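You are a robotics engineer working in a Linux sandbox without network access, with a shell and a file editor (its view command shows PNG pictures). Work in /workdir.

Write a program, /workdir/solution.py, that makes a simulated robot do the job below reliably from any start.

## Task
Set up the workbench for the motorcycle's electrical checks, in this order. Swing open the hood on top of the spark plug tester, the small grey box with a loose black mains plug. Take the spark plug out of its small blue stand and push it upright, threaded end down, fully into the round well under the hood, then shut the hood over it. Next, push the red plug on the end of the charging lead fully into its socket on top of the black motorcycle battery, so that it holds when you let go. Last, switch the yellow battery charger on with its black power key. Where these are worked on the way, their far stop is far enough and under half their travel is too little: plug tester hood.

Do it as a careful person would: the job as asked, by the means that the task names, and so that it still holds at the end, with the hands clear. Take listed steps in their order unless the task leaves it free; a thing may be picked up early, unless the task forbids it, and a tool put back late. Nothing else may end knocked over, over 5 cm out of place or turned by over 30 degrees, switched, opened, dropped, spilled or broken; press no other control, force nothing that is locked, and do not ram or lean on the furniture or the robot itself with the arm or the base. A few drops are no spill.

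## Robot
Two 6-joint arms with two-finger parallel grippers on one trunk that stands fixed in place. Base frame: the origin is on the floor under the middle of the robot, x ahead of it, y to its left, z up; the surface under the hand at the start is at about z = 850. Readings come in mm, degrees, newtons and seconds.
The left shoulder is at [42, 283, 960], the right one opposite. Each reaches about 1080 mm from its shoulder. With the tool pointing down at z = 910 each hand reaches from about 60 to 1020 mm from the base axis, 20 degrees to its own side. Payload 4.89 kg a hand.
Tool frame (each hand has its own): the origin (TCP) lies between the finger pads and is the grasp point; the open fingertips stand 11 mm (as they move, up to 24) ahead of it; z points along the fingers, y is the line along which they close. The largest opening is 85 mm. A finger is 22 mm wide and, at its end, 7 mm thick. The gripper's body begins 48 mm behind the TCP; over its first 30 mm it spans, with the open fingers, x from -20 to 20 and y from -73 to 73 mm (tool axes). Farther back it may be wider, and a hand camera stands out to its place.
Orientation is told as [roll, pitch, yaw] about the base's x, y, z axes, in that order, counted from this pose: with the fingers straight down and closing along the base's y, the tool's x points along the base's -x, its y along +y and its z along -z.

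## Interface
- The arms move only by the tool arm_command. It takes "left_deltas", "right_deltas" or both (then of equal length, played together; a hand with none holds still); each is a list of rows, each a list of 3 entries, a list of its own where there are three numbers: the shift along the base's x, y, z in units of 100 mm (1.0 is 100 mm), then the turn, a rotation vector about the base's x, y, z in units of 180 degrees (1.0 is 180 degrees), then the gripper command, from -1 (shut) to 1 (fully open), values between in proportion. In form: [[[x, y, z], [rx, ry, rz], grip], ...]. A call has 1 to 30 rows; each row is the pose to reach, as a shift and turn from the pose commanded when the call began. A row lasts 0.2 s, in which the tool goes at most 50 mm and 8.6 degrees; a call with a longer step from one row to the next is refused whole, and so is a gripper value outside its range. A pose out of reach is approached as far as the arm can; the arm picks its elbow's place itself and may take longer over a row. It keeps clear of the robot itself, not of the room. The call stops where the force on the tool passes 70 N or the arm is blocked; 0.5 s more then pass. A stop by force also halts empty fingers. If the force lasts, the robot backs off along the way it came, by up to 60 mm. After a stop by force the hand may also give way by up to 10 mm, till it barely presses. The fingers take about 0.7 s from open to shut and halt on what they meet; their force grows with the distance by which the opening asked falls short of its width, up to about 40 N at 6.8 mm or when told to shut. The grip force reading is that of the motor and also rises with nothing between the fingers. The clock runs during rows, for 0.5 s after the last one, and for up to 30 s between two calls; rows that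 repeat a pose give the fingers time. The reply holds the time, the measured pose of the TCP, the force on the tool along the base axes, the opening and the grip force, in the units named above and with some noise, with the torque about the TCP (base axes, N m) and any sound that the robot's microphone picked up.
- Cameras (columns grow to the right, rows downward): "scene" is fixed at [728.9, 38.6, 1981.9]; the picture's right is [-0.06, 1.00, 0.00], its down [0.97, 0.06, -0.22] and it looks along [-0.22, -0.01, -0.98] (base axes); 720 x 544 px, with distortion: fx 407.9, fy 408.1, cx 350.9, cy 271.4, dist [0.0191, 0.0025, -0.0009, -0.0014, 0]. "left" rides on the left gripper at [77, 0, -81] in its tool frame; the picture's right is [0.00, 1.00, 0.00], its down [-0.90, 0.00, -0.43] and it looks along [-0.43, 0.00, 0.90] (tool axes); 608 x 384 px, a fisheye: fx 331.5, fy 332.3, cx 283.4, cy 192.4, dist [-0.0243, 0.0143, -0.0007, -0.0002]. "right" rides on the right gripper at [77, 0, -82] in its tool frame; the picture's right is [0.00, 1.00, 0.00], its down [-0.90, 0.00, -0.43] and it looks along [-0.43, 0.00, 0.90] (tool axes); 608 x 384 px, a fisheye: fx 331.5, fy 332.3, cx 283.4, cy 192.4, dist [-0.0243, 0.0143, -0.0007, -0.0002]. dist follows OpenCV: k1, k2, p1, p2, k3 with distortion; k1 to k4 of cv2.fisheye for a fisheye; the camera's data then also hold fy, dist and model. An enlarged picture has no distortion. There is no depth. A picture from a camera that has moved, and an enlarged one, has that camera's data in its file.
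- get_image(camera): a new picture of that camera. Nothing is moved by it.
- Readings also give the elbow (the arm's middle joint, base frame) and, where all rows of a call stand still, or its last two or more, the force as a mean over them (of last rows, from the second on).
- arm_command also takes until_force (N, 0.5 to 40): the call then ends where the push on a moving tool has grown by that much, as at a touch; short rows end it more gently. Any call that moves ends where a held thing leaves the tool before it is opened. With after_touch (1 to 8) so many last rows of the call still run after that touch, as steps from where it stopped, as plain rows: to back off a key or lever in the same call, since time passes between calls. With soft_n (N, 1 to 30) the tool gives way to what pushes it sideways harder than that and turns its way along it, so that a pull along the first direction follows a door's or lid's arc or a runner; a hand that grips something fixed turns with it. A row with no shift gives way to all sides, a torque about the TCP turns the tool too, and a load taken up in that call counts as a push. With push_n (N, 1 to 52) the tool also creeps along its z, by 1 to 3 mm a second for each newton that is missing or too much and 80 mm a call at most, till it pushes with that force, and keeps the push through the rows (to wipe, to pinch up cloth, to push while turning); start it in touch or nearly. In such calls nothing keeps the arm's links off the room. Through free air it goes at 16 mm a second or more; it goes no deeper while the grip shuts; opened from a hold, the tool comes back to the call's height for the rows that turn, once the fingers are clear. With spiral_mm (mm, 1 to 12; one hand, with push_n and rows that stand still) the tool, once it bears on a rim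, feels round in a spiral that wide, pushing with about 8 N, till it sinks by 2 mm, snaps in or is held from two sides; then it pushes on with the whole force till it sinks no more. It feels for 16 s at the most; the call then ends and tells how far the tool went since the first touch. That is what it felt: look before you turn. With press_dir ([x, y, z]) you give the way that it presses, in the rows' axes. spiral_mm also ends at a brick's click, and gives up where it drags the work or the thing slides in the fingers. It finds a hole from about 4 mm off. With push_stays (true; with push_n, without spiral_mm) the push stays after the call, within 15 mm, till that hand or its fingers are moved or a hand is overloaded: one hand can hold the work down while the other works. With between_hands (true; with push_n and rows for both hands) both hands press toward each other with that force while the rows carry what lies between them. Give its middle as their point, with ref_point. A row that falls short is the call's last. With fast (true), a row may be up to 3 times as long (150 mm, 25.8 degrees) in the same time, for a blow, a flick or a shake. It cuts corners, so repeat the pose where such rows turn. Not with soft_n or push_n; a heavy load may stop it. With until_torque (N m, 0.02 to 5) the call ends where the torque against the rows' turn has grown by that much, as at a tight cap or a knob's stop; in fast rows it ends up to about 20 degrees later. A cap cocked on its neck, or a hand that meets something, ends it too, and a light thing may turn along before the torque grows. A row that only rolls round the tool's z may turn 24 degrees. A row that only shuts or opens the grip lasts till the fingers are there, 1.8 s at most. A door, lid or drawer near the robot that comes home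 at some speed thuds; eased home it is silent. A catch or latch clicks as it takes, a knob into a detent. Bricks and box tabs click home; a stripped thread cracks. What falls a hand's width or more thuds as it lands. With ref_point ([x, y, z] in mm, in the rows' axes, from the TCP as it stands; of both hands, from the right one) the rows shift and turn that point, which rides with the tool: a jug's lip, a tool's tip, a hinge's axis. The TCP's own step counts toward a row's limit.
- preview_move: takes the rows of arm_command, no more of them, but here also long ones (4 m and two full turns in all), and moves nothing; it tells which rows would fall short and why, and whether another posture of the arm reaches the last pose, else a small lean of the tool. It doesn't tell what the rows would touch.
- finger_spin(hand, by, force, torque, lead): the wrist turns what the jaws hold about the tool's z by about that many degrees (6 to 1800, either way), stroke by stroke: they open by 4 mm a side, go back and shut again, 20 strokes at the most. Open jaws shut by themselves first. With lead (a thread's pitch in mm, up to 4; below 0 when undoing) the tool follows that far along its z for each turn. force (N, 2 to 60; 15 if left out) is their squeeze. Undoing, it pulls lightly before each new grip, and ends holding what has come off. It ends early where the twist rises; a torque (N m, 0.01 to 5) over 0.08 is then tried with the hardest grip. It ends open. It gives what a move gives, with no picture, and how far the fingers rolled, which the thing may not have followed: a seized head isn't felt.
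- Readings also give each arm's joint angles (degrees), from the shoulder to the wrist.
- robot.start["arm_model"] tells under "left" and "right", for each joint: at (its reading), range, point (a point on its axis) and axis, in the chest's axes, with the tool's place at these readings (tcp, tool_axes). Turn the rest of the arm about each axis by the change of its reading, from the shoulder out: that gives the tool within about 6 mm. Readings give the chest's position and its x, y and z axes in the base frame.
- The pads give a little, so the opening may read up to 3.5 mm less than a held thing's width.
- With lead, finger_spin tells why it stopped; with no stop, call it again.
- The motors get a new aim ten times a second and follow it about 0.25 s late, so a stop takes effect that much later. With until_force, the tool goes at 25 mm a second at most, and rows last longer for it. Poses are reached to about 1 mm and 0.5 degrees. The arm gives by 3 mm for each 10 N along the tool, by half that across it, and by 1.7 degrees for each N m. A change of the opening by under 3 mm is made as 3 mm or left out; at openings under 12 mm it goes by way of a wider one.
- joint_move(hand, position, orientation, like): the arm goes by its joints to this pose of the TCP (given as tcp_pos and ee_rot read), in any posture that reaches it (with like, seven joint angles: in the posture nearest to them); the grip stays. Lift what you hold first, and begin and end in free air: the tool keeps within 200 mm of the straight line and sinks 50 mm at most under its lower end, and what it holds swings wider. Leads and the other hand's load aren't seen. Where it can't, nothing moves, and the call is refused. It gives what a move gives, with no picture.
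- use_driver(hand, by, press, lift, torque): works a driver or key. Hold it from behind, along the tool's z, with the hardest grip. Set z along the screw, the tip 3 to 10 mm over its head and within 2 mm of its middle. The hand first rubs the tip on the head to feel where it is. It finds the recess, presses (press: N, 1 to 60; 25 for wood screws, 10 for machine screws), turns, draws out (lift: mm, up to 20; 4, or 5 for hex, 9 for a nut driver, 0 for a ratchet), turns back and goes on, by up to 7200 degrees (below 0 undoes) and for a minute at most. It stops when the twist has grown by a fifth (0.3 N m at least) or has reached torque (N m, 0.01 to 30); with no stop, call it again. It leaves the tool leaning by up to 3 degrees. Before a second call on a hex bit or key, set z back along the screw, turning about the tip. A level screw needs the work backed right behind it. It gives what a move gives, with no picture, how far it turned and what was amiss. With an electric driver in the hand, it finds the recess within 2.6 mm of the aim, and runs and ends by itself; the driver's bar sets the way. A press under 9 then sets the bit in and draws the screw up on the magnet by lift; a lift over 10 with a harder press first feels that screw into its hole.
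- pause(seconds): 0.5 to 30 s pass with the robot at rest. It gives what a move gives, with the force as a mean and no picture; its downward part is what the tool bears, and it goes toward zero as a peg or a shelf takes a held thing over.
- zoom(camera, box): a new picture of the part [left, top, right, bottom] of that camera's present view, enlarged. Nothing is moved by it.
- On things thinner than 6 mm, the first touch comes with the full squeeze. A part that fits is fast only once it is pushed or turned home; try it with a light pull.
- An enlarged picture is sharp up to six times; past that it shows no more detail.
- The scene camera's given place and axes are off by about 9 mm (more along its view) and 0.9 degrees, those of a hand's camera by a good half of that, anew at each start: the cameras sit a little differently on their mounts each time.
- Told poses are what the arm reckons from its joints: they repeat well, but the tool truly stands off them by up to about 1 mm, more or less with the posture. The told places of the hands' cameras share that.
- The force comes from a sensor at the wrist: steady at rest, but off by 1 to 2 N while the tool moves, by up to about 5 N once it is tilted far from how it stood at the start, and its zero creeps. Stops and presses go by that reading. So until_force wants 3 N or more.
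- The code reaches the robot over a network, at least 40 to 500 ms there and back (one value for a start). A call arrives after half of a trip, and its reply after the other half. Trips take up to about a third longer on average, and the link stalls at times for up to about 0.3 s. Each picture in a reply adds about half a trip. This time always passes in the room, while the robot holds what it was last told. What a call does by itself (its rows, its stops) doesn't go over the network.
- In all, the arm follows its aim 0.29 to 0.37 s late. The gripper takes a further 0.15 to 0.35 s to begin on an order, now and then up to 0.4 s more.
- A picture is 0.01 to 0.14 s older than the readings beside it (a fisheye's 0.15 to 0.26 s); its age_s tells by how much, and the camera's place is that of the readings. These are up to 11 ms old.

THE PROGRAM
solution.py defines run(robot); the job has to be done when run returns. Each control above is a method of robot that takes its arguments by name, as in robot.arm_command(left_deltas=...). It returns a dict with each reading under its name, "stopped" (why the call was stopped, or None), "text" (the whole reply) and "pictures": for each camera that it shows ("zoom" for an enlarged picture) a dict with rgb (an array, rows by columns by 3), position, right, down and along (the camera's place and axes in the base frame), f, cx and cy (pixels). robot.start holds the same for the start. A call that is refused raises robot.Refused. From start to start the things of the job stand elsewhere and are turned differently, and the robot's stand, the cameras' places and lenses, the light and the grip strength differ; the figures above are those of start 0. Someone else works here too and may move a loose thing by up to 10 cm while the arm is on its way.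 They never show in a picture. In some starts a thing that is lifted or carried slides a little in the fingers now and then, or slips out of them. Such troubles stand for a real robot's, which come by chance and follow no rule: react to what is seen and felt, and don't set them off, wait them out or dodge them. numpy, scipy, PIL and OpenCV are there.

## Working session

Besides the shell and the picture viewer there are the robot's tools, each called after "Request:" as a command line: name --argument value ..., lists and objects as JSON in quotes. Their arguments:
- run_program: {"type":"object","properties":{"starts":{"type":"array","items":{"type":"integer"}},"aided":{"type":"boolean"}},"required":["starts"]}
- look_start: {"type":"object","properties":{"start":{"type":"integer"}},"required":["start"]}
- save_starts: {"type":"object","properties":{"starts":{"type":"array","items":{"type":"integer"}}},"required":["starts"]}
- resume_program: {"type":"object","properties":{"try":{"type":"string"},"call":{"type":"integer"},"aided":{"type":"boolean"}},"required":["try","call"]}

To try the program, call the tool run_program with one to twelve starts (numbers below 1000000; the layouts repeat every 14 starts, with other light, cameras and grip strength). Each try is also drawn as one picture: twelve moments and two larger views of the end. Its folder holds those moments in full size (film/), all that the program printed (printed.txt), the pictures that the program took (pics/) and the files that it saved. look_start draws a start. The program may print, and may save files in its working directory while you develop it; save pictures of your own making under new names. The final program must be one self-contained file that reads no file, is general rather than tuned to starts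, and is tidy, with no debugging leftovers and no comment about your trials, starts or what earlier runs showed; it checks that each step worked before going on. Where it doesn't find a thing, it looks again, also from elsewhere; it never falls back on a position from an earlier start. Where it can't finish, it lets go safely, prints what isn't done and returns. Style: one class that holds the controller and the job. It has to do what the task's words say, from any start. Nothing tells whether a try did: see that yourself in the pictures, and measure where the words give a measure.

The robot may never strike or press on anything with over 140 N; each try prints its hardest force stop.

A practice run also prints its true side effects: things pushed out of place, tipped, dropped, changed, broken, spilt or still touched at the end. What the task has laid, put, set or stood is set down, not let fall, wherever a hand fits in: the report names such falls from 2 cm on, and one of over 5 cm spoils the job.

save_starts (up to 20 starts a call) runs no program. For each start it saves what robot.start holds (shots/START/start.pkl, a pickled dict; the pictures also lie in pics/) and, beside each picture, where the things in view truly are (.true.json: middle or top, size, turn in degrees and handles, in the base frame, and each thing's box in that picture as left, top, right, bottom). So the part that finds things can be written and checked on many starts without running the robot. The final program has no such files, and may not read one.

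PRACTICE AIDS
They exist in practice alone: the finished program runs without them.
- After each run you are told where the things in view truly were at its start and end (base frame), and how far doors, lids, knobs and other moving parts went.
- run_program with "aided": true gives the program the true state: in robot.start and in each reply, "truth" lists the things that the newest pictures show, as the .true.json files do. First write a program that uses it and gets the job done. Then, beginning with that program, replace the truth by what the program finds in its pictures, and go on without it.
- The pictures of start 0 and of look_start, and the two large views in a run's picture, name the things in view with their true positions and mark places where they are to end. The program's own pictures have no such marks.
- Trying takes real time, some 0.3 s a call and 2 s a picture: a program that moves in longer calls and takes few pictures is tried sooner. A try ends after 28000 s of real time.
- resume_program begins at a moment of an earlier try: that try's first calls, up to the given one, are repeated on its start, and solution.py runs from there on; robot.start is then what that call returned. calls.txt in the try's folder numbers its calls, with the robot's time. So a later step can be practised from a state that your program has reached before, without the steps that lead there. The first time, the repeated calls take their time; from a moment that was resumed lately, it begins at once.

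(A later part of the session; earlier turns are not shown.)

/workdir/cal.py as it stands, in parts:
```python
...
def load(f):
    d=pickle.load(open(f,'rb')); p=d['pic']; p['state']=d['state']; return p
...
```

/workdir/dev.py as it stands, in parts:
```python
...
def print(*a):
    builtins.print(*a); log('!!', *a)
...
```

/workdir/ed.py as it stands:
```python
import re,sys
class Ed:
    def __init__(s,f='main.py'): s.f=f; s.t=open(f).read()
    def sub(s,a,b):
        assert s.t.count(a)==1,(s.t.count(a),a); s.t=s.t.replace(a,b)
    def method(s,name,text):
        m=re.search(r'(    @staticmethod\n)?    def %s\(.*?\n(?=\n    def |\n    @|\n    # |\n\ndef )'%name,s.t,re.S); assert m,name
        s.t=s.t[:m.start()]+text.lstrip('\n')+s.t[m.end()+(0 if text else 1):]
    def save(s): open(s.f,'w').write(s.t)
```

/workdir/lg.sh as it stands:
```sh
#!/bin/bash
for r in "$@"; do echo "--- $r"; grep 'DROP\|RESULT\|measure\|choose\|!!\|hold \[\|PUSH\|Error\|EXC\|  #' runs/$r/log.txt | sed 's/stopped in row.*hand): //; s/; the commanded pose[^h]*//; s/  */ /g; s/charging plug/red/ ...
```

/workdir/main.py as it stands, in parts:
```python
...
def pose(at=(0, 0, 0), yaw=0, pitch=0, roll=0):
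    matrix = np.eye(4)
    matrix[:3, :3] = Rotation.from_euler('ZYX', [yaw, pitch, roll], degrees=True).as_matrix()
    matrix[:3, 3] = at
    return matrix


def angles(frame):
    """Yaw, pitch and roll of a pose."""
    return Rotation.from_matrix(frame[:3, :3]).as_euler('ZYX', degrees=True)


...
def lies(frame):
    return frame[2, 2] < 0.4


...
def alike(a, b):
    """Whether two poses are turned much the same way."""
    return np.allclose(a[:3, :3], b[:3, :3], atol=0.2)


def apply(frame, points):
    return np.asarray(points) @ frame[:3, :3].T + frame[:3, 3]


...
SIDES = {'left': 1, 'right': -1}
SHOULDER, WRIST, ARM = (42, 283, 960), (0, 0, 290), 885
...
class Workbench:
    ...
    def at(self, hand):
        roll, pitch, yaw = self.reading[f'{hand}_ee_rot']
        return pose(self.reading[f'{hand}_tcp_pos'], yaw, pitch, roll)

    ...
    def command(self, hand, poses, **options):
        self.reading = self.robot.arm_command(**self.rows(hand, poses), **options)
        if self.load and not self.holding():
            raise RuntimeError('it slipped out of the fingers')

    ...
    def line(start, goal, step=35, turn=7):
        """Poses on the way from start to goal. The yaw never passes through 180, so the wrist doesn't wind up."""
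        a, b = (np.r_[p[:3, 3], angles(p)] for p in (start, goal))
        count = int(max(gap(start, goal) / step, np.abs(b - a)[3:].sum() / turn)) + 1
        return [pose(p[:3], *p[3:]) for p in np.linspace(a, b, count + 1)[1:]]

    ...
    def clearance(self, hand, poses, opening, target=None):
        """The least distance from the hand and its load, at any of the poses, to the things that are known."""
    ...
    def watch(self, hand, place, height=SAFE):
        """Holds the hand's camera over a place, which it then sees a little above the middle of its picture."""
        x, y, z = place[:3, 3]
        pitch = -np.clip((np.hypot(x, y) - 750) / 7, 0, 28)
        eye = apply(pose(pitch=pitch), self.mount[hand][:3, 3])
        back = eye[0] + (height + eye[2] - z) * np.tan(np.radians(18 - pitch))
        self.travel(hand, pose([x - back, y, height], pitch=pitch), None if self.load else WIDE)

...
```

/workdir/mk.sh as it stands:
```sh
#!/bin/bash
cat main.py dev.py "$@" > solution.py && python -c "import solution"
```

```bash
cd /workdir && sed -n '/== .*charging plug/,$p' runs/024_start30/log.txt | cut -c1-260 | head -24; for r in 36 38 33; do N=70 ./lg.sh 024_start$r | sed -n '1p;6,$p' | cut -c1-125; done
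```

```text
== #296 push the charging plug into the battery
  v77 #304 check l battery q0.81  [689.9  87.  850. ] [-179.2    0.     0. ] err [-0.1 -0. ]
 v76 spot l battery 4.8s True
  v78 #306 check l charging plug q0.15 NO [689.9  86.9 976.8] [-10.1   0.    0.1] err [-60.1 101.9 126.8] tilt 0
  v80 #314 check r charging plug q0.88  [749.4 -15.  851.5] [-1.  -0.5 -0. ] err [-0.7  0.1  1.4] tilt 0
 v79 spot r charging plug 5.5s True
   #320 r [ 751.6   27.5 1119. ] [ 0.  -0.2  0.1] F [-0.1 -0.2  0.8] w 85.2   right hand out of reach, approached as far as the arm can: row 4 (row 4: joint 3 at its end (1 is at the shoulder); short by 7.0 mm and 0.0 degrees)
  v81 #318 measure charging plug q0.88 [749.4 -15.  851.5] [-1.  -0.5 -0. ] tilt 1 err [-0.7  0.1  1.4] tilt 0 -90.0
!! Could not push the charging plug into the battery: the place is out of reach
  v83 #328 check l battery q0.73  [690.   86.9 850. ] [-179.1    0.     0. ] err [-0.  -0.1]
 v82 spot l battery 5.4s True
  v84 #330 check l charging plug q0.15 NO [689.9  87.  973.9] [-11.7  -0.1  -0.1] err [-60.1 102.1 123.9] tilt 0
  v86 #338 check r charging plug q0.88  [749.7 -14.5 851.2] [-1.  -0.7  0. ] err [-0.4  0.5  1.2] tilt 0
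 v85 spot r charging plug 5.3s True
   #344 r [ 751.3   27.7 1119. ] [ 0.  -0.2 -0.4] F [ 0.1 -0.1  0.7] w 85.2   right hand out of reach, approached as far as the arm can: row 4 (row 4: joint 3 at its end (1 is at the shoulder); short by 7.0 mm and 0.0 degrees)
  v87 #342 measure charging plug q0.88 [749.7 -14.5 851.2] [-1.  -0.7  0. ] tilt 1 err [-0.4  0.5  1.2] tilt 0 -90.0
!! Could not push the charging plug into the battery: the place is out of reach
  v89 #352 check l battery q0.68  [689.9  87.1 850. ] [-179.2    0.     0. ] err [-0.1  0.1]
 v88 spot l battery 4.4s True
  v90 #354 check l charging plug q0.11 NO [689.9  87.2 975.2] [-160.3    0.     0.1] err [-60.1 102.2 125.2] tilt 0
  v92 #362 check r charging plug q0.89  [749.7 -14.9 851.7] [-0.8 -0.6  0. ] err [-0.4  0.1  1.7] tilt 0
 v91 spot r charging plug 5.9s True
   #368 r [ 751.7   26.7 1119. ] [ 0.2 -0.2 -0.3] F [ 0.1 -0.1  0.7] w 85.2   right hand out of reach, approached as far as the arm can: row 4 (row 4: joint 3 at its end (1 is at the shoulder); short by 7.0 mm and 0.0 degrees)
  v93 #366 measure charging plug q0.89 [749.7 -14.9 851.7] [-0.8 -0.6  0. ] tilt 1 err [-0.4  0.1  1.7] tilt 0 -90.0
--- 024_start36
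DROP spk 0.03 [410.7 233.9 164.4]
!! Could not push the spk into the well: it slipped out of the fingers
 v53 #185 measure spk q0.62 [331.1 158.1 862. ] [-128.4 14.9 -95.2] tilt 95 err [ 0.7 -0.5 0.4] tilt 95 -124.0
 choose left [372.2 127.1 876.6] [-37. 5. -0.] clear 12.4
 choose left [350.8 -10.1 936.5] [-90.5 5.1 0.2] clear -0.7
 #200 l [351. -10.3 936.4] [ 0.2 5. -90.7] F [0.4 0.3 1.5] w 12.1 touch
 v58 #218 measure spk q0.65 [351.6 41.2 922. ] [ 0.9 14.9 95.2] tilt 95 err [ 0.2 -0.7 -0.6] tilt 95 -177.0
 choose right [351. -23.1 934.4] [-90.5 50. -0. ] clear 0.4
 choose right [ 382.9 -0.4 1004.9] [ -0.5 -45.3 -0. ] clear 0.9
 hold [0.3 0.1 0.3] before err [ 0.3 -0.2 0.6] tilt 0
 #242 r [383.1 0.2 973.6] [ 0.4 -45.2 -0.7] F [ 0.3 -1.6 1.3] w 12.1 touch
 #243 r [383. 0.4 973.3] [ 0.6 -45.8 -0.9] F [-2. -2.6 15. ] w 12.1 PUSH 
RESULT in spk
 v79 #310 measure red q0.83 [750.1 85.1 849.8] [-1.3 0. 0. ] tilt 0 err [ 0.1 0.1 -0.2] tilt 0 -90.0
 choose left [750.1 85.1 886.8] [-1.3 0. 0. ] clear 25.8
 choose left [ 680.9 232.6 1039.5] [-1.3 -0.1 -0.4] clear 15.0
 hold [ 0.1 -0.1 -0.5] before err [ 0.5 0.1 -0.1] tilt 0
DROP red 1.00 [678.4 230.6 200.2]
!! Could not push the red into the battery: it slipped out of the fingers
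 v92 #364 measure red q0.77 [677.2 231.2 984.1] [85.6 18.1 33.2] tilt 37 err [ 0.7 0.4 -0. ] tilt 37 -125.0
 choose left [ 693.2 234.8 1020.5] [33.3 6.4 8.6] clear 7.8
 choose left [ 672.9 227.4 1041.6] [ 33.1 -29.8 -0.4] clear 4.9
 hold [-0.1 -0.1 0.3] before err [ 0.8 0.2 -0.4] tilt 7
DROP red 0.41 [711.5 139.9 201.6]
 #392 l [ 711.5 139.8 1001.9] [ -0.7 -31.2 33.3] F [ 0.1 1.7 29.4] w 23.1 PUSH 
 #397 l [718.5 136.3 994. ] [ 1.2 -31.3 32.2] F [2.7 2.1 2.8] w 23.1 PUSH it sank and bears again, or is held fro
!! Could not push the red into the battery: the charging plug stands -20 mm proud or does not hold
 choose left [ 671. 233.2 1041.2] [ -0.2 -30. -0.6] clear 4.9
 hold [ 0. -0. -0.1] before err [ 0.4 0.1 -0.6] tilt 8
 #418 l [ 672. 232.3 1023.9] [ -0.6 -30.6 -0.1] F [ 0.6 0.6 -2.3] w 23.1 touch
 #419 l [ 670.4 232.4 1016.5] [ -0.6 -32.2 -0.3] F [-3.4 1.7 29.1] w 23.1 PUSH heard: snap
RESULT in red
 choose left [936.3 157.7 952.3] [ 0. -20. 0.] clear 90.8
 #456 l [936.5 157.4 950. ] [ 0. -20. 0.3] F [1.2 0.3 1.4] w 0.0 touchheard: click
!! The workbench is set up.
--- 024_start38
DROP spk 0.03 [415.9 235.7 163.8]
!! Could not push the spk into the well: it slipped out of the fingers
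 v53 #185 measure spk q0.65 [420.2 252.5 882.6] [ 1.8 10.5 -112.4] tilt 112 err [0.1 0.3 0.2] tilt 111 129.0
 choose left [413.3 305.5 881.4] [96.1 22. -3.7] clear 19.8
 #196 preview left hand would fall short: row 11, 12 (row 11: joint 6 at its end (1 is at the shoulder); short by 13.0 mm and
 #197 preview left hand would fall short: row 11, 12 (row 11: joint 6 at its end (1 is at the shoulder); short by 14.0 mm and
 #198 preview left hand would fall short: row 12, 13 (row 12: joint 6 at its end (1 is at the shoulder); short by 11.0 mm and
 #199 preview left hand would fall short: row 11, 12 (row 11: joint 6 at its end (1 is at the shoulder); short by 14.0 mm and
 #200 preview left hand would fall short: row 12, 13, 14 (row 12: joint 6 at its end (1 is at the shoulder); short by 11.0 mm
 #201 preview left hand would fall short: row 13, 14, 15 (row 13: joint 6 at its end (1 is at the shoulder); short by 10.0 mm
 choose left [359.1 -10.5 934.6] [-90. 4.7 -30.2] clear -28.2
 #206 l [ 358.6 -10.3 1002.2] [-30. 4.8 -89.6] F [-2.6 0.8 -0.5] w 12.0 touchh
!! Could not push the spk into the well: something is in the way
 choose left [349.8 -11.2 937. ] [-89.9 4.8 -0.2] clear -0.7
 #217 l [350.6 -11.3 938.2] [ -0.3 4.8 -89.9] F [-0.1 0.4 0.6] w 12.0 touch
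 v60 #235 measure spk q0.70 [347.4 39.9 922. ] [-169.9 -59.6 -99.9] tilt 95 err [-0.5 -0.9 0.4] tilt 95 -89.0
 choose right [349.1 -24.4 934.4] [-88.5 50. 0. ] clear 0.4
 choose right [ 382.1 -0.6 1005.1] [ 0.2 -45.1 0.2] clear 0.9
 hold [-0.1 0.2 0. ] before err [0.6 0.3 0.4] tilt 1
 #259 r [382.3 0.6 974.1] [ -0.5 -45. 0.8] F [ 0. -0.8 -0.3] w 12.0 touch
 #260 r [381.8 0.6 973.7] [ -0.3 -45.8 0.5] F [ 1. -1.5 12.8] w 12.0 PUSH 
RESULT in spk
 v81 #330 measure red q0.84 [750.1 84.6 851.3] [-1.7 0. 0. ] tilt 0 err [ 0.1 -0.4 1.3] tilt 0 -90.0
 choose left [750.1 84.6 888.3] [-1.7 0. 0. ] clear 27.1
 choose left [ 678.6 227.2 1038.9] [-1.7 0.4 0. ] clear 15.0
 hold [ 0.1 0.4 -0.8] before err [ 0.3 -0.6 1.1] tilt 0
 #355 l [ 726.7 133.6 1050.2] [ 0.1 0.4 -1.7] F [ 0.3 0.5 -0.5] w 38.4 heard: thud
DROP red 0.33 [726.2 133.2 200.5]
!! Could not push the red into the battery: it slipped out of the fingers
 v92 #378 measure red q0.45 [695.6 128.5 851.6] [-15.9 0. 0. ] tilt 0 err [-0.4 -1.5 0.6] tilt 8 -107.0
 choose left [695.6 128.5 888.6] [-45.9 0. 0. ] clear -6.2
 #383 l [ 695.2 128.6 1000.3] [ 0. 0.1 -45.9] F [0.8 0.2 1.5] w 30.0 touchh
!! Could not push the red into the battery: something is in the way
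 v99 #406 measure red q0.46 [695.7 128.8 852.1] [-15.8 0. 0. ] tilt 0 err [-0.3 -1.2 1.1] tilt 8 -106.0
 choose left [695.7 128.8 889.1] [-60.8 0. 0. ] clear -4.5
 #411 l [696.7 128.7 998.1] [ -0.4 0.1 -61. ] F [ 0.8 -0.2 -1.5] w 29.6 touchh
!! Could not push the red into the battery: something is in the way
 v106 #434 measure red q0.45 [695.6 128.8 851.8] [-15.8 0. 0. ] tilt 0 err [-0.4 -1.2 0.8] tilt 8 -106.0
 choose left [700.2 120.5 890.6] [119.2 -30. -0. ] clear -0.5
 choose left [ 685.6 220.4 1041.2] [119.5 -29.8 -0.6] clear 4.9
 hold [0. 0. 0.] before err [-3.8 -0.6 1.2] tilt 4
!! Could not push the red into the battery: the battery is no longer where it was
 choose left [ 667.6 224. 1041.2] [ 0.2 -29.8 -0.6] clear 4.9
 hold [0. 0. 0.] before err [1.3 3.7 1. ] tilt 3
DROP red 0.84 [679.4 200.1 201.6]
!! Could not push the red into the battery: it slipped out of the fingers
!! Not done: push the red into the battery; switch the charger on
--- 024_start33
DROP spk 0.90 [379.1 -9.5 164.2]
!! Could not push the spk into the well: it slipped out of the fingers
 #146 l [ 378.3 -9. 1093. ] [ -0.4 -15.5 -0.3] F [-0.9 1.4 -0.1] w 0.0 the held thing left the tool; the comman
!! Could not push the spk into the well: the held thing left the toolhe measured one
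 v53 #188 measure spk q0.83 [383.9 -8.4 911.1] [95. 0. 0.] tilt 0 err [-0.1 0.6 1.1] tilt 0 -95.0
 choose right [378.9 -8.9 973.6] [ 5. -15. 0.] clear 21.7
 choose right [ 395. -50. 1004.1] [ -0.3 -15.1 0.4] clear 11.4
 hold [-0. 0.1 0.3] before err [0.3 0.6 0.9] tilt 0
 #210 r [395.8 -49.6 973.2] [ 0. -15.2 -0.5] F [ 0.3 -0.7 1.2] w 12.0 touch
 #211 r [395.9 -49.4 973.1] [ 0. -15.5 -0.6] F [-0.6 -2. 13.9] w 12.0 PUSH 
RESULT in spk
 v74 #279 measure red q0.83 [750.5 34.8 850.3] [-1.3 0. 0. ] tilt 0 err [ 0.5 -0.2 0.3] tilt 0 -90.0
 choose left [750.5 34.8 887.3] [-1.3 0. 0. ] clear 26.6
 choose left [ 657.1 165. 1039.9] [-1.3 -0.3 0.1] clear 15.0
 hold [-0.1 0.1 -0.5] before err [ 0.7 -0.2 0.5] tilt 0
 #304 l [ 719.6 76.3 1050.1] [ 0. -0.2 -1.4] F [-0.2 0. -0.2] w 38.4 heard: thud
DROP red 0.31 [720.2 76.3 200.7]
!! Could not push the red into the battery: it slipped out of the fingers
 v87 #333 measure red q0.73 [761.4 29.1 852.3] [9.2 0. 0. ] tilt 0 err [0.4 0.1 2.3] tilt 2 -79.0
 choose left [761.4 29.1 889.3] [9.2 0. 0. ] clear 34.3
 choose left [ 657.5 164.7 1039.4] [9. 0.2 0.1] clear 15.1
 hold [ 0.1 0.2 -1.1] before err [-0.3 -0.1 1.3] tilt 1
DROP red 0.89 [666.5 150.1 199.8]
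!! Could not push the red into the battery: it slipped out of the fingers
 v102 #391 measure red q0.74 [687.6 123.6 982.1] [-35.9 20.6 -22.5] tilt 30 err [-0.1 0.4 1.1] tilt 31 -110.0
 choose left [ 705.7 128.1 1014.1] [13.2 30.2 -0.4] clear 7.4
 choose left [ 657.9 165.4 1038.6] [13.4 0.4 -0.3] clear 14.9
 hold [-0. 0.4 -0.3] before err [ 0. -0.3 0.5] tilt 1
 #412 l [ 658. 164.8 1022.2] [ 0.3 0.7 13.1] F [ 0.8 0.1 -0.5] w 23.6 touch
 #413 l [ 658.4 164.8 1015. ] [ 0. 0.2 13.2] F [-4.3 1.5 29.2] w 23.6 PUSH heard: snap
RESULT in red
 choose left [937.2 107.6 952.3] [ 0. -20. 0.] clear 105.5
 #449 l [937. 107.3 951. ] [ -0.1 -20.1 0.2] F [-0.8 1. 1.8] w 0.0 touchheard: click
!! The workbench is set up.
```

```bash
cd /workdir && cat > e5.py <<'EOF'
from ed import Ed
e=Ed()
e.sub('''        for aside in ([0, -70, 0], [60, 70, 0]):
            self.travel(hand, pose(aside) @ start)
''','''        for x, y in ((0, -70), (60, 70)):
            self.command(hand, self.line(self.at(hand), pose([x, y * SIDES[hand], 0]) @ start))
''')
e.sub('''.as_rotvec() / np.pi
''','''.as_rotvec() / np.pi
        for last, turn in zip(turns, turns[1:]):
            if norm(turn - last) > 1:
                turn *= 1 - 2 / norm(turn)
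''')
e.sub('''        """Of pairs of pose and cost, a pose within reach: cheap, near to upright and clear of all but the target."""
        def merit(option):
            goal, cost = option
            cost += np.abs(angles(goal)) @ [0.04, 0.05, 0.3]
            cost += sum(20 for other in self.blocked if alike(goal, other) and norm((goal - other)[:2, 3]) < 30)
            return min(self.clearance(hand, [goal], opening, target), 18) - cost

        for goal, _ in sorted((option for option in options if not lies(option[0])), key=merit, reverse=True):
''','''        """Of pairs of pose and cost, a pose within reach: cheap, near to upright and clear of all but the target."""
        ranked = []
        for goal, cost in options:
            room = self.clearance(hand, [goal], opening, target)
            if room > -10 and not lies(goal):
                cost += np.abs(angles(goal)) @ [0.04, 0.05, 0.3] - min(room, 4 * room, 18)
                cost += sum(20 for other in self.blocked if alike(goal, other) and norm((goal - other)[:2, 3]) < 30)
                ranked.append((cost, goal))
        for _, goal in sorted(ranked, key=lambda option: option[0]):
''')
e.sub("TRIES = 5","TRIES = 8")
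e.save()
EOF
python e5.py && ./mk.sh && cat > t14.py <<'EOF'
# reach margin of watch poses over the bench (wrist distance; the arm ends near 895)
import pickle,glob
from main import *
st=pickle.load(open(sorted(glob.glob('shots/*/start.pkl'))[0],'rb'))
class R: start=st
class V(Workbench):
    def travel(s,hand,goal,*a): s.goal=goal
W=V(R)
print('     ',*[f'{y:5d}' for y in range(-300,451,75)])
for x in range(600,1101,50):
    row=[]
    for y in list(range(-300,451,75)):
        h='left' if y>10 else 'right'; W.watch(h,pose([x,y,890]))
        row.append(norm(apply(W.goal,WRIST)-np.multiply(SHOULDER,[1,SIDES[h],1])))
    print(f'{x:5d}',*[f'{r:5.0f}' for r in row])
EOF
python t14.py
```

```text
       -300  -225  -150   -75     0    75   150   225   300   375   450
  600   698   700   711   728   753   729   711   701   699   705   718
  650   737   739   749   766   789   766   749   740   738   743   714
  700   765   779   788   804   827   805   789   780   765   735   706
  750   753   784   813   840   866   841   814   784   754   724   694
  800   738   768   798   826   852   826   799   769   738   707   676
  850   716   748   778   807   833   807   779   749   717   684   674
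  900   692   721   753   782   810   783   754   722   693   699   712
  950   732   735   744   761   785   762   745   735   733   739   752
 1000   774   776   785   801   824   802   786   777   775   780   793
 1050   817   819   827   843   864   844   828   820   818   823   834
 1100   860   862   870   885   905   886   871   863   861   866   877
```

Request:
run_program --starts '[42,43,44,45,46,47,48]' --aided true

```text
start 42: the program ran to its end; ended at 540 s after 311 calls; force stops 0; side effects: none; picture: runs/025_start42/film.png
truly, at the start (base frame, mm): plug tester hood middle [385.0, -50.0, 973.0], turned to -0.0 degrees (shut 0.0, open 80.0); spark plug middle [420.0, 192.0, 896.0], turned -90.0 degrees; motorcycle battery middle [682.0, 155.0, 921.0], turned -85.0 degrees; charger power key middle [935.0, 108.0, 924.0], slid to -0.0 (shut 0.0, open 2.0); plug test key middle [310.0, -99.0, 911.0], slid to -0.0 (shut 0.0, open 2.0); spark plug tester plug middle [440.0, -200.0, 871.0], turned -90.0 degrees; spark plug tester middle [364.0, -50.0, 889.0], turned -90.0 degrees; spark plug tester cord middle [391.0, -159.0, 868.0]; sponge middle [530.0, -205.0, 866.0]; wire brush middle [625.0, -110.0, 870.0], turned -90.0 degrees; spark plug stand middle [420.0, 170.0, 861.0], turned -90.0 degrees; copper paste tin middle [525.0, 260.0, 863.0], turned -90.0 degrees; float bowl middle [700.0, -178.0, 867.0], turned -80.0 degrees; front sprocket middle [700.0, -70.0, 854.0], turned -90.0 degrees; spanner middle [580.0, 120.0, 854.0], turned -90.0 degrees
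truly, at the end (base frame, mm): plug tester hood middle [385.0, -50.0, 973.0], turned to 0.0 degrees (shut 0.0, open 80.0); spark plug middle [399.0, -50.0, 951.0], turned -87.0 degrees; plug tester well top [400.0, -50.0, 910.0], turned -90.0 degrees; motorcycle battery middle [682.0, 155.0, 921.0], turned -85.0 degrees; charger power key middle [935.0, 108.0, 924.0], slid to -0.0 (shut 0.0, open 2.0); measuring jug middle [530.0, -570.0, 922.0], turned -90.0 degrees; lid middle [540.0, -750.0, 1065.0], turned 180.0 degrees; charging plug middle [682.0, 155.0, 993.0], turned -135.0 degrees; bronze bush middle [720.0, 350.0, 890.0], slid to 0.0 (shut 0.0, open 26.0); brake disc middle [570.0, -370.0, 852.0], turned -90.0 degrees; press ram middle [910.0, 390.0, 1045.0], slid to 0.0 (shut 0.0, open 36.0); radiator cap middle [635.0, 330.0, 856.0], turned -90.0 degrees; red workshop rag middle [600.0, 554.0, 855.0], its own corners [[470.0, 679.0, 853.0], [472.0, 432.0, 855.0], [729.0, 432.0, 853.0], [730.0, 680.0, 854.0]], 97% lying open; copper paste tin middle [525.0, 260.0, 863.0], turned -90.0 degrees; suspension rocker middle [720.0, 350.0, 864.0], turned -90.0 degrees; press lever middle [986.0, 340.0, 1190.0], turned to 0.0 degrees (shut 0.0, open 114.0)
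truly, parts that move: plug tester hood turns from 0 (shut) to 80 (open) degrees: -0 at the start, -0 to 80 on the way, 0 at the end; charger power key slides from 0 (shut) to 2 (open) mm: -0 at the start, -0 to 1.5 on the way, -0 at the end; plug test key slides from 0 (shut) to 2 (open) mm: -0 at the start, -0 to -0 on the way, -0 at the end; bronze bush slides from 0 (shut) to 26 (open) mm: 0 at the start, 0 to 0 on the way, 0 at the end; press ram slides from 0 (shut) to 36 (open) mm: 0 at the start, 0 to 0 on the way, 0 at the end; press lever turns from 0 (shut) to 114 (open) degrees: 0 at the start, 0 to 0 on the way, 0 at the end; bath timer dial turns from 0 (shut) to 90 (open) degrees: 0 at the start, 0 to 0 on the way, 0 at the end; bath start key slides from 0 (shut) to 2 (open) mm: -0 at the start, -0 to -0 on the way, -0 at the end
Could not push the charging plug into the battery: the battery is no longer where it was
Could not push the charging plug into the battery: the battery is no longer where it was
The workbench is set up.

start 43: the program ran to its end; ended at 468 s after 278 calls; force stops 0; side effects: none; picture: runs/025_start43/film.png
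truly, at the start (base frame, mm): plug tester hood middle [385.0, -50.0, 973.0], turned to -0.0 degrees (shut 0.0, open 80.0); spark plug middle [420.0, 193.0, 896.0], turned -90.0 degrees; plug tester well top [400.0, -50.0, 910.0], turned -90.0 degrees; motorcycle battery middle [684.0, 176.0, 921.0], turned 89.0 degrees; charger power key middle [935.0, 108.0, 924.0], slid to -0.0 (shut 0.0, open 2.0); copper paste tin middle [525.0, 260.0, 863.0], turned -90.0 degrees; spark plug stand middle [420.0, 170.0, 861.0], turned -90.0 degrees; plug test key middle [310.0, -99.0, 911.0], slid to -0.0 (shut 0.0, open 2.0); radiator cap middle [635.0, 330.0, 856.0], turned -90.0 degrees; bronze bush middle [720.0, 350.0, 890.0], slid to 0.0 (shut 0.0, open 26.0); spanner middle [580.0, 120.0, 854.0], turned -90.0 degrees; spark plug tester middle [364.0, -50.0, 889.0], turned -90.0 degrees; spark plug tester cord middle [391.0, -159.0, 868.0]; suspension rocker middle [720.0, 350.0, 864.0], turned -90.0 degrees; spark plug tester plug middle [440.0, -200.0, 871.0], turned -90.0 degrees
truly, at the end (base frame, mm): plug tester hood middle [385.0, -50.0, 973.0], turned to -0.0 degrees (shut 0.0, open 80.0); spark plug middle [399.0, -50.0, 951.0], turned -88.0 degrees; plug tester well top [400.0, -50.0, 910.0], turned -90.0 degrees; motorcycle battery middle [684.0, 176.0, 921.0], turned 89.0 degrees; charger power key middle [935.0, 108.0, 924.0], slid to -0.0 (shut 0.0, open 2.0); measuring jug middle [530.0, -570.0, 922.0], turned -90.0 degrees; lid middle [540.0, -750.0, 1065.0], turned -180.0 degrees; charging plug middle [685.0, 176.0, 993.0], turned -91.0 degrees; bronze bush middle [720.0, 350.0, 890.0], slid to 0.0 (shut 0.0, open 26.0); brake disc middle [570.0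, -370.0, 852.0], turned -90.0 degrees; press ram middle [910.0, 390.0, 1045.0], slid to 0.0 (shut 0.0, open 36.0); radiator cap middle [635.0, 330.0, 856.0], turned -90.0 degrees; red workshop rag middle [600.0, 554.0, 855.0], its own corners [[470.0, 679.0, 853.0], [472.0, 432.0, 855.0], [729.0, 433.0, 853.0], [730.0, 680.0, 854.0]], 97% lying open; copper paste tin middle [525.0, 260.0, 863.0], turned -90.0 degrees; suspension rocker middle [720.0, 350.0, 864.0], turned -90.0 degrees; press lever middle [986.0, 340.0, 1190.0], turned to 0.0 degrees (shut 0.0, open 114.0)
truly, parts that move: plug tester hood turns from 0 (shut) to 80 (open) degrees: -0 at the start, -0 to 80 on the way, -0 at the end; charger power key slides from 0 (shut) to 2 (open) mm: -0 at the start, -0 to 1.5 on the way, -0 at the end; plug test key slides from 0 (shut) to 2 (open) mm: -0 at the start, -0 to -0 on the way, -0 at the end; bronze bush slides from 0 (shut) to 26 (open) mm: 0 at the start, 0 to 0 on the way, 0 at the end; press ram slides from 0 (shut) to 36 (open) mm: 0 at the start, 0 to 0 on the way, 0 at the end; press lever turns from 0 (shut) to 114 (open) degrees: 0 at the start, 0 to 0 on the way, 0 at the end; bath timer dial turns from 0 (shut) to 90 (open) degrees: 0 at the start, 0 to 0 on the way, 0 at the end; bath start key slides from 0 (shut) to 2 (open) mm: -0 at the start, -0 to -0 on the way, -0 at the end
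The workbench is set up.

start 44: the program ran to its end; ended at 512 s after 284 calls; force stops 0; side effects: none; picture: runs/025_start44/film.png
truly, at the start (base frame, mm): plug tester hood middle [385.0, -100.0, 973.0], turned to -0.0 degrees (shut 0.0, open 80.0); spark plug middle [420.0, 143.0, 896.0], turned -90.0 degrees; plug tester well top [400.0, -100.0, 910.0], turned -90.0 degrees; motorcycle battery middle [690.0, 87.0, 921.0], turned -179.0 degrees; charger power key middle [935.0, 58.0, 924.0], slid to -0.0 (shut 0.0, open 2.0); copper paste tin middle [525.0, 210.0, 863.0], turned -90.0 degrees; plug test key middle [310.0, -149.0, 911.0], slid to -0.0 (shut 0.0, open 2.0); spark plug stand middle [420.0, 120.0, 861.0], turned -90.0 degrees; radiator cap middle [635.0, 280.0, 856.0], turned -90.0 degrees; spark plug tester middle [364.0, -100.0, 889.0], turned -90.0 degrees; bronze bush middle [720.0, 300.0, 890.0], slid to 0.0 (shut 0.0, open 26.0); spanner middle [580.0, 70.0, 854.0], turned -90.0 degrees; spark plug tester cord middle [391.0, -209.0, 868.0]; spark plug tester plug middle [440.0, -250.0, 871.0], turned -90.0 degrees; suspension rocker middle [720.0, 300.0, 864.0], turned -90.0 degrees; press ram middle [910.0, 340.0, 1045.0], slid to 0.0 (shut 0.0, open 36.0)
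truly, at the end (base frame, mm): plug tester hood middle [386.0, -100.0, 973.0], turned to 0.4 degrees (shut 0.0, open 80.0); spark plug middle [399.0, -100.0, 951.0], turned -87.0 degrees; plug tester well top [401.0, -100.0, 910.0], turned -90.0 degrees; motorcycle battery middle [690.0, 87.0, 921.0], turned -179.0 degrees; charger power key middle [935.0, 58.0, 924.0], slid to -0.0 (shut 0.0, open 2.0); measuring jug middle [530.0, -620.0, 922.0], turned -90.0 degrees; brake disc middle [570.0, -420.0, 852.0], turned -90.0 degrees; red workshop rag middle [600.0, 504.0, 855.0], its own corners [[470.0, 629.0, 853.0], [472.0, 382.0, 855.0], [729.0, 383.0, 853.0], [730.0, 630.0, 854.0]], 97% lying open; press ram middle [910.0, 340.0, 1045.0], slid to 0.0 (shut 0.0, open 36.0); bronze bush middle [720.0, 300.0, 890.0], slid to 0.0 (shut 0.0, open 26.0); lid middle [540.0, -800.0, 1065.0], turned -180.0 degrees; sponge middle [530.0, -255.0, 866.0]; spark plug tester plug middle [440.0, -250.0, 871.0], turned -90.0 degrees; radiator cap middle [635.0, 280.0, 856.0], turned -90.0 degrees; brake pad middle [740.0, -375.0, 855.0], turned -90.0 degrees; suspension rocker middle [720.0, 300.0, 864.0], turned -90.0 degrees
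truly, parts that move: plug tester hood turns from 0 (shut) to 80 (open) degrees: -0 at the start, -0 to 80 on the way, 0.4 at the end; charger power key slides from 0 (shut) to 2 (open) mm: -0 at the start, -0 to 1.4 on the way, -0 at the end; plug test key slides from 0 (shut) to 2 (open) mm: -0 at the start, -0 to -0 on the way, -0 at the end; bronze bush slides from 0 (shut) to 26 (open) mm: 0 at the start, 0 to 0 on the way, 0 at the end; press ram slides from 0 (shut) to 36 (open) mm: 0 at the start, 0 to 0 on the way, 0 at the end; bath start key slides from 0 (shut) to 2 (open) mm: -0 at the start, -0 to -0 on the way, -0 at the end; bath timer dial turns from 0 (shut) to 90 (open) degrees: 0 at the start, 0 to 0 on the way, 0 at the end; high tension contact slides from 0 (shut) to 5 (open) mm: -0 at the start, -0 to -0 on the way, -0 at the end
The workbench is set up.

start 45: the program ran to its end; ended at 449 s after 277 calls; force stops 0; side effects: none; picture: runs/025_start45/film.png
truly, at the start (base frame, mm): plug tester hood middle [385.0, -50.0, 973.0], turned to -0.0 degrees (shut 0.0, open 80.0); spark plug middle [420.0, 192.0, 896.0], turned -90.0 degrees; plug tester well top [400.0, -50.0, 910.0], turned -90.0 degrees; motorcycle battery middle [676.0, 195.0, 921.0], turned 86.0 degrees; charger power key middle [935.0, 108.0, 924.0], slid to -0.0 (shut 0.0, open 2.0); copper paste tin middle [525.0, 260.0, 863.0], turned -90.0 degrees; spark plug stand middle [420.0, 170.0, 861.0], turned -90.0 degrees; plug test key middle [310.0, -99.0, 911.0], slid to -0.0 (shut 0.0, open 2.0); spark plug tester plug middle [440.0, -200.0, 871.0], turned -90.0 degrees; radiator cap middle [635.0, 330.0, 856.0], turned -90.0 degrees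; spanner middle [580.0, 120.0, 854.0], turned -90.0 degrees; spark plug tester cord middle [391.0, -159.0, 868.0]; spark plug tester middle [364.0, -50.0, 889.0], turned -90.0 degrees; bronze bush middle [720.0, 350.0, 890.0], slid to 0.0 (shut 0.0, open 26.0); sponge middle [530.0, -205.0, 866.0]; wire brush middle [625.0, -110.0, 870.0], turned -90.0 degrees
truly, at the end (base frame, mm): plug tester hood middle [386.0, -50.0, 973.0], turned to 0.1 degrees (shut 0.0, open 80.0); spark plug middle [400.0, -50.0, 951.0], turned -81.0 degrees; plug tester well top [400.0, -50.0, 910.0], turned -90.0 degrees; motorcycle battery middle [676.0, 195.0, 921.0], turned 86.0 degrees; charger power key middle [935.0, 108.0, 924.0], slid to -0.0 (shut 0.0, open 2.0); charging plug middle [677.0, 195.0, 993.0], turned -90.0 degrees; measuring jug middle [530.0, -570.0, 922.0], turned -90.0 degrees; lid middle [540.0, -750.0, 1065.0], turned 180.0 degrees; bronze bush middle [720.0, 350.0, 890.0], slid to 0.0 (shut 0.0, open 26.0); brake disc middle [570.0, -370.0, 852.0], turned -90.0 degrees; press ram middle [910.0, 390.0, 1045.0], slid to 0.0 (shut 0.0, open 36.0); radiator cap middle [635.0, 330.0, 856.0], turned -90.0 degrees; red workshop rag middle [600.0, 554.0, 855.0], its own corners [[470.0, 679.0, 853.0], [472.0, 432.0, 855.0], [729.0, 432.0, 853.0], [730.0, 680.0, 854.0]], 97% lying open; copper paste tin middle [525.0, 260.0, 863.0], turned -90.0 degrees; suspension rocker middle [720.0, 350.0, 864.0], turned -90.0 degrees; press lever middle [986.0, 340.0, 1190.0], turned to 0.0 degrees (shut 0.0, open 114.0)
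truly, parts that move: plug tester hood turns from 0 (shut) to 80 (open) degrees: -0 at the start, -0 to 80 on the way, 0.1 at the end; charger power key slides from 0 (shut) to 2 (open) mm: -0 at the start, -0 to 1.4 on the way, -0 at the end; plug test key slides from 0 (shut) to 2 (open) mm: -0 at the start, -0 to -0 on the way, -0 at the end; bronze bush slides from 0 (shut) to 26 (open) mm: 0 at the start, 0 to 0 on the way, 0 at the end; press ram slides from 0 (shut) to 36 (open) mm: 0 at the start, 0 to 0 on the way, 0 at the end; press lever turns from 0 (shut) to 114 (open) degrees: 0 at the start, 0 to 0 on the way, 0 at the end; bath timer dial turns from 0 (shut) to 90 (open) degrees: 0 at the start, 0 to 0 on the way, 0 at the end; bath start key slides from 0 (shut) to 2 (open) mm: -0 at the start, -0 to -0 on the way, -0 at the end
The workbench is set up.

start 46: the program ran to its end; ended at 545 s after 279 calls; force stops 0; side effects: none; picture: runs/025_start46/film.png
truly, at the start (base frame, mm): plug tester hood middle [385.0, -50.0, 973.0], turned to -0.0 degrees (shut 0.0, open 80.0); spark plug middle [420.0, 192.0, 896.0], turned -90.0 degrees; plug tester well top [400.0, -50.0, 910.0], turned -90.0 degrees; motorcycle battery middle [705.0, 162.0, 921.0], turned 91.0 degrees; charger power key middle [935.0, 108.0, 924.0], slid to -0.0 (shut 0.0, open 2.0); plug test key middle [310.0, -99.0, 911.0], slid to -0.0 (shut 0.0, open 2.0); spark plug tester middle [364.0, -50.0, 889.0], turned -90.0 degrees; copper paste tin middle [525.0, 260.0, 863.0], turned -90.0 degrees; spark plug tester cord middle [391.0, -159.0, 868.0]; spark plug stand middle [420.0, 170.0, 861.0], turned -90.0 degrees; spark plug tester plug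 middle [440.0, -200.0, 871.0], turned -90.0 degrees; radiator cap middle [635.0, 330.0, 856.0], turned -90.0 degrees; spanner middle [580.0, 120.0, 854.0], turned -90.0 degrees; bronze bush middle [720.0, 350.0, 890.0], slid to 0.0 (shut 0.0, open 26.0); sponge middle [530.0, -205.0, 866.0]; suspension rocker middle [720.0, 350.0, 864.0], turned -90.0 degrees
truly, at the end (base frame, mm): plug tester hood middle [385.0, -50.0, 973.0], turned to -0.0 degrees (shut 0.0, open 80.0); spark plug middle [398.0, -50.0, 951.0], turned -85.0 degrees; plug tester well top [400.0, -50.0, 910.0], turned -90.0 degrees; motorcycle battery middle [705.0, 162.0, 921.0], turned 91.0 degrees; charger power key middle [935.0, 108.0, 924.0], slid to -0.0 (shut 0.0, open 2.0); measuring jug middle [530.0, -570.0, 922.0], turned -90.0 degrees; lid middle [540.0, -750.0, 1065.0], turned 180.0 degrees; charging plug middle [705.0, 162.0, 993.0], turned -90.0 degrees; bronze bush middle [720.0, 350.0, 890.0], slid to 0.0 (shut 0.0, open 26.0); brake disc middle [570.0, -370.0, 852.0], turned -90.0 degrees; press ram middle [910.0, 390.0, 1045.0], slid to 0.0 (shut 0.0, open 36.0); radiator cap middle [635.0, 330.0, 856.0], turned -90.0 degrees; red workshop rag middle [600.0, 554.0, 855.0], its own corners [[470.0, 679.0, 853.0], [472.0, 432.0, 855.0], [729.0, 432.0, 853.0], [730.0, 680.0, 854.0]], 97% lying open; copper paste tin middle [525.0, 260.0, 863.0], turned -90.0 degrees; suspension rocker middle [720.0, 350.0, 864.0], turned -90.0 degrees; press lever middle [986.0, 340.0, 1190.0], turned to 0.0 degrees (shut 0.0, open 114.0)
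truly, parts that move: plug tester hood turns from 0 (shut) to 80 (open) degrees: -0 at the start, -0 to 80 on the way, -0 at the end; charger power key slides from 0 (shut) to 2 (open) mm: -0 at the start, -0 to 1.5 on the way, -0 at the end; plug test key slides from 0 (shut) to 2 (open) mm: -0 at the start, -0 to -0 on the way, -0 at the end; bronze bush slides from 0 (shut) to 26 (open) mm: 0 at the start, 0 to 0 on the way, 0 at the end; press ram slides from 0 (shut) to 36 (open) mm: 0 at the start, 0 to 0 on the way, 0 at the end; press lever turns from 0 (shut) to 114 (open) degrees: 0 at the start, 0 to 0 on the way, 0 at the end; bath timer dial turns from 0 (shut) to 90 (open) degrees: 0 at the start, 0 to 0 on the way, 0 at the end; bath start key slides from 0 (shut) to 2 (open) mm: -0 at the start, -0 to -0 on the way, -0 at the end
The workbench is set up.

start 47: the program ran to its end; ended at 488 s after 276 calls; force stops 0; side effects: none; picture: runs/025_start47/film.png
truly, at the start (base frame, mm): plug tester hood middle [385.0, -50.0, 973.0], turned to -0.0 degrees (shut 0.0, open 80.0); spark plug middle [420.0, 192.0, 896.0], turned -90.0 degrees; plug tester well top [400.0, -50.0, 910.0], turned -90.0 degrees; motorcycle battery middle [657.0, 165.0, 921.0], turned 88.0 degrees; charger power key middle [935.0, 108.0, 924.0], slid to -0.0 (shut 0.0, open 2.0); plug test key middle [310.0, -99.0, 911.0], slid to -0.0 (shut 0.0, open 2.0); copper paste tin middle [525.0, 260.0, 863.0], turned -90.0 degrees; spark plug tester middle [364.0, -50.0, 889.0], turned -90.0 degrees; radiator cap middle [635.0, 330.0, 856.0], turned -90.0 degrees; bronze bush middle [720.0, 350.0, 890.0], slid to 0.0 (shut 0.0, open 26.0); spark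 plug tester cord middle [391.0, -159.0, 868.0]; spark plug tester plug middle [440.0, -200.0, 871.0], turned -90.0 degrees; spark plug stand middle [420.0, 170.0, 861.0], turned -90.0 degrees; suspension rocker middle [720.0, 350.0, 864.0], turned -90.0 degrees; spanner middle [580.0, 120.0, 854.0], turned -90.0 degrees; sponge middle [530.0, -205.0, 866.0]
truly, at the end (base frame, mm): plug tester hood middle [385.0, -50.0, 973.0], turned to -0.0 degrees (shut 0.0, open 80.0); spark plug middle [399.0, -51.0, 951.0], turned -90.0 degrees; plug tester well top [400.0, -50.0, 910.0], turned -90.0 degrees; motorcycle battery middle [657.0, 165.0, 921.0], turned 88.0 degrees; charger power key middle [935.0, 108.0, 924.0], slid to -0.0 (shut 0.0, open 2.0); measuring jug middle [530.0, -570.0, 922.0], turned -90.0 degrees; lid middle [540.0, -750.0, 1065.0], turned 180.0 degrees; charging plug middle [657.0, 165.0, 993.0], turned -90.0 degrees; bronze bush middle [720.0, 350.0, 890.0], slid to 0.0 (shut 0.0, open 26.0); brake disc middle [570.0, -370.0, 852.0], turned -90.0 degrees; press ram middle [910.0, 390.0, 1045.0], slid to 0.0 (shut 0.0, open 36.0); radiator cap middle [635.0, 330.0, 856.0], turned -90.0 degrees; red workshop rag middle [600.0, 554.0, 855.0], its own corners [[470.0, 679.0, 853.0], [472.0, 432.0, 855.0], [729.0, 432.0, 853.0], [730.0, 680.0, 854.0]], 97% lying open; copper paste tin middle [525.0, 260.0, 863.0], turned -90.0 degrees; suspension rocker middle [720.0, 350.0, 864.0], turned -90.0 degrees; press lever middle [986.0, 340.0, 1190.0], turned to 0.0 degrees (shut 0.0, open 114.0)
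truly, parts that move: plug tester hood turns from 0 (shut) to 80 (open) degrees: -0 at the start, -0 to 80 on the way, -0 at the end; charger power key slides from 0 (shut) to 2 (open) mm: -0 at the start, -0 to 1.5 on the way, -0 at the end; plug test key slides from 0 (shut) to 2 (open) mm: -0 at the start, -0 to -0 on the way, -0 at the end; bronze bush slides from 0 (shut) to 26 (open) mm: 0 at the start, 0 to 0 on the way, 0 at the end; press ram slides from 0 (shut) to 36 (open) mm: 0 at the start, 0 to 0 on the way, 0 at the end; press lever turns from 0 (shut) to 114 (open) degrees: 0 at the start, 0 to 0 on the way, 0 at the end; bath timer dial turns from 0 (shut) to 90 (open) degrees: 0 at the start, 0 to 0 on the way, 0 at the end; bath start key slides from 0 (shut) to 2 (open) mm: -0 at the start, -0 to -0 on the way, -0 at the end
The workbench is set up.

start 48: the program ran to its end; ended at 444 s after 280 calls; force stops 0; side effects: none; picture: runs/025_start48/film.png
truly, at the start (base frame, mm): plug tester hood middle [385.0, -50.0, 973.0], turned to -0.0 degrees (shut 0.0, open 80.0); spark plug middle [420.0, 192.0, 896.0], turned -90.0 degrees; plug tester well top [400.0, -50.0, 910.0], turned -90.0 degrees; motorcycle battery middle [697.0, 158.0, 921.0], turned -91.0 degrees; charger power key middle [935.0, 108.0, 924.0], slid to -0.0 (shut 0.0, open 2.0); spark plug tester plug middle [440.0, -200.0, 871.0], turned -90.0 degrees; plug test key middle [310.0, -99.0, 911.0], slid to -0.0 (shut 0.0, open 2.0); spark plug tester cord middle [391.0, -159.0, 868.0]; spark plug tester middle [364.0, -50.0, 889.0], turned -90.0 degrees; sponge middle [530.0, -205.0, 866.0]; wire brush middle [625.0, -110.0, 870.0], turned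 -90.0 degrees; spark plug stand middle [420.0, 170.0, 861.0], turned -90.0 degrees
truly, at the end (base frame, mm): plug tester hood middle [385.0, -50.0, 973.0], turned to -0.0 degrees (shut 0.0, open 80.0); spark plug middle [399.0, -51.0, 951.0], turned -96.0 degrees; plug tester well top [400.0, -50.0, 910.0], turned -90.0 degrees; motorcycle battery middle [697.0, 158.0, 921.0], turned -91.0 degrees; charger power key middle [935.0, 108.0, 924.0], slid to -0.0 (shut 0.0, open 2.0); measuring jug middle [530.0, -570.0, 922.0], turned -90.0 degrees; lid middle [540.0, -750.0, 1065.0], turned 180.0 degrees; charging plug middle [696.0, 158.0, 993.0], turned -91.0 degrees; bronze bush middle [720.0, 350.0, 890.0], slid to 0.0 (shut 0.0, open 26.0); brake disc middle [570.0, -370.0, 852.0], turned -90.0 degrees; press ram middle [910.0, 390.0, 1045.0], slid to 0.0 (shut 0.0, open 36.0); radiator cap middle [635.0, 330.0, 856.0], turned -90.0 degrees; red workshop rag middle [600.0, 554.0, 855.0], its own corners [[470.0, 679.0, 853.0], [472.0, 432.0, 855.0], [729.0, 432.0, 853.0], [730.0, 680.0, 854.0]], 97% lying open; copper paste tin middle [525.0, 260.0, 863.0], turned -90.0 degrees; suspension rocker middle [720.0, 350.0, 864.0], turned -90.0 degrees; press lever middle [986.0, 340.0, 1190.0], turned to 0.0 degrees (shut 0.0, open 114.0)
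truly, parts that move: plug tester hood turns from 0 (shut) to 80 (open) degrees: -0 at the start, -0 to 80 on the way, -0 at the end; charger power key slides from 0 (shut) to 2 (open) mm: -0 at the start, -0 to 1.5 on the way, -0 at the end; plug test key slides from 0 (shut) to 2 (open) mm: -0 at the start, -0 to -0 on the way, -0 at the end; bronze bush slides from 0 (shut) to 26 (open) mm: 0 at the start, 0 to 0 on the way, 0 at the end; press ram slides from 0 (shut) to 36 (open) mm: 0 at the start, 0 to 0 on the way, 0 at the end; press lever turns from 0 (shut) to 114 (open) degrees: 0 at the start, 0 to 0 on the way, 0 at the end; bath timer dial turns from 0 (shut) to 90 (open) degrees: 0 at the start, 0 to 0 on the way, 0 at the end; bath start key slides from 0 (shut) to 2 (open) mm: -0 at the start, -0 to -0 on the way, -0 at the end
The workbench is set up.
```

```bash
cd /workdir; wc -l main.py dev.py; grep -n 'check . battery\|choose\|!!' runs/025_start42/log.txt | head -60
```

```text
  893 main.py
   90 dev.py
  983 total
6:  v6 #16 check s battery q0.95  [672.7 156.3 843.9] [94.3  0.  -0.1] err [-9.3  1.3]
34:  choose left [415.4 193.5 918.5] [ -2.1 -15.   -0. ] clear 20.6
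36:  choose left [ 395.5  -50.8 1004.8] [ -0.1 -15.1   0.2] clear 11.4
58:  v53 #195 check l battery q0.96  [682.9 156.1 850. ] [-85.3   0.    0. ] err [0.9 1.1]
67:  choose left [740.   26.1 886.9] [ 43.7 -50.   -0. ] clear 24.1
69:  choose left [ 672.2  145.7 1038.4] [ 44.  -50.1  -0.5] clear 3.5
72:  v61 #231 check l battery q0.36 NO [684.7 155.2 850. ] [-85.2   0.    0. ] err [2.7 0.2]
73:!! Could not push the charging plug into the battery: the battery is no longer where it was
74:  v63 #237 check l battery q0.97  [683.  156.2 850. ] [-85.3   0.    0. ] err [1.  1.2]
76:  choose left [ 667.7  156.  1038.7] [ -0.  -50.6  -0.3] clear 3.6
79:  v65 #246 check l battery q0.44 NO [684.4 155.9 850. ] [-85.9   0.    0. ] err [2.4 0.9]
80:!! Could not push the charging plug into the battery: the battery is no longer where it was
81:  v67 #252 check l battery q0.97  [682.9 156.1 850. ] [-85.4   0.    0. ] err [0.9 1.1]
83:  choose left [ 667.5  156.  1038.6] [  0.1 -50.8  -0.4] clear 3.6
86:  v69 #261 check l battery q0.52  [684.5 155.8 850. ] [-85.7   0.    0. ] err [2.5 0.8]
87:  v70 #264 check l battery q0.50  [684.  156.3 850. ] [-85.2   0.    0. ] err [2.  1.3]
90:  v71 #272 check l battery q0.63  [684.6 156.9 850. ] [-85.2   0.    0. ] err [2.6 1.9]
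91:  v72 #279 check l battery q0.55  [682.4 156.  850. ] [-85.3   0.    0. ] err [0.4 1. ]
98:  choose left [937.5 109.5 952.3] [  0. -20.   0.] clear 74.1
104:!! The workbench is set up.
```

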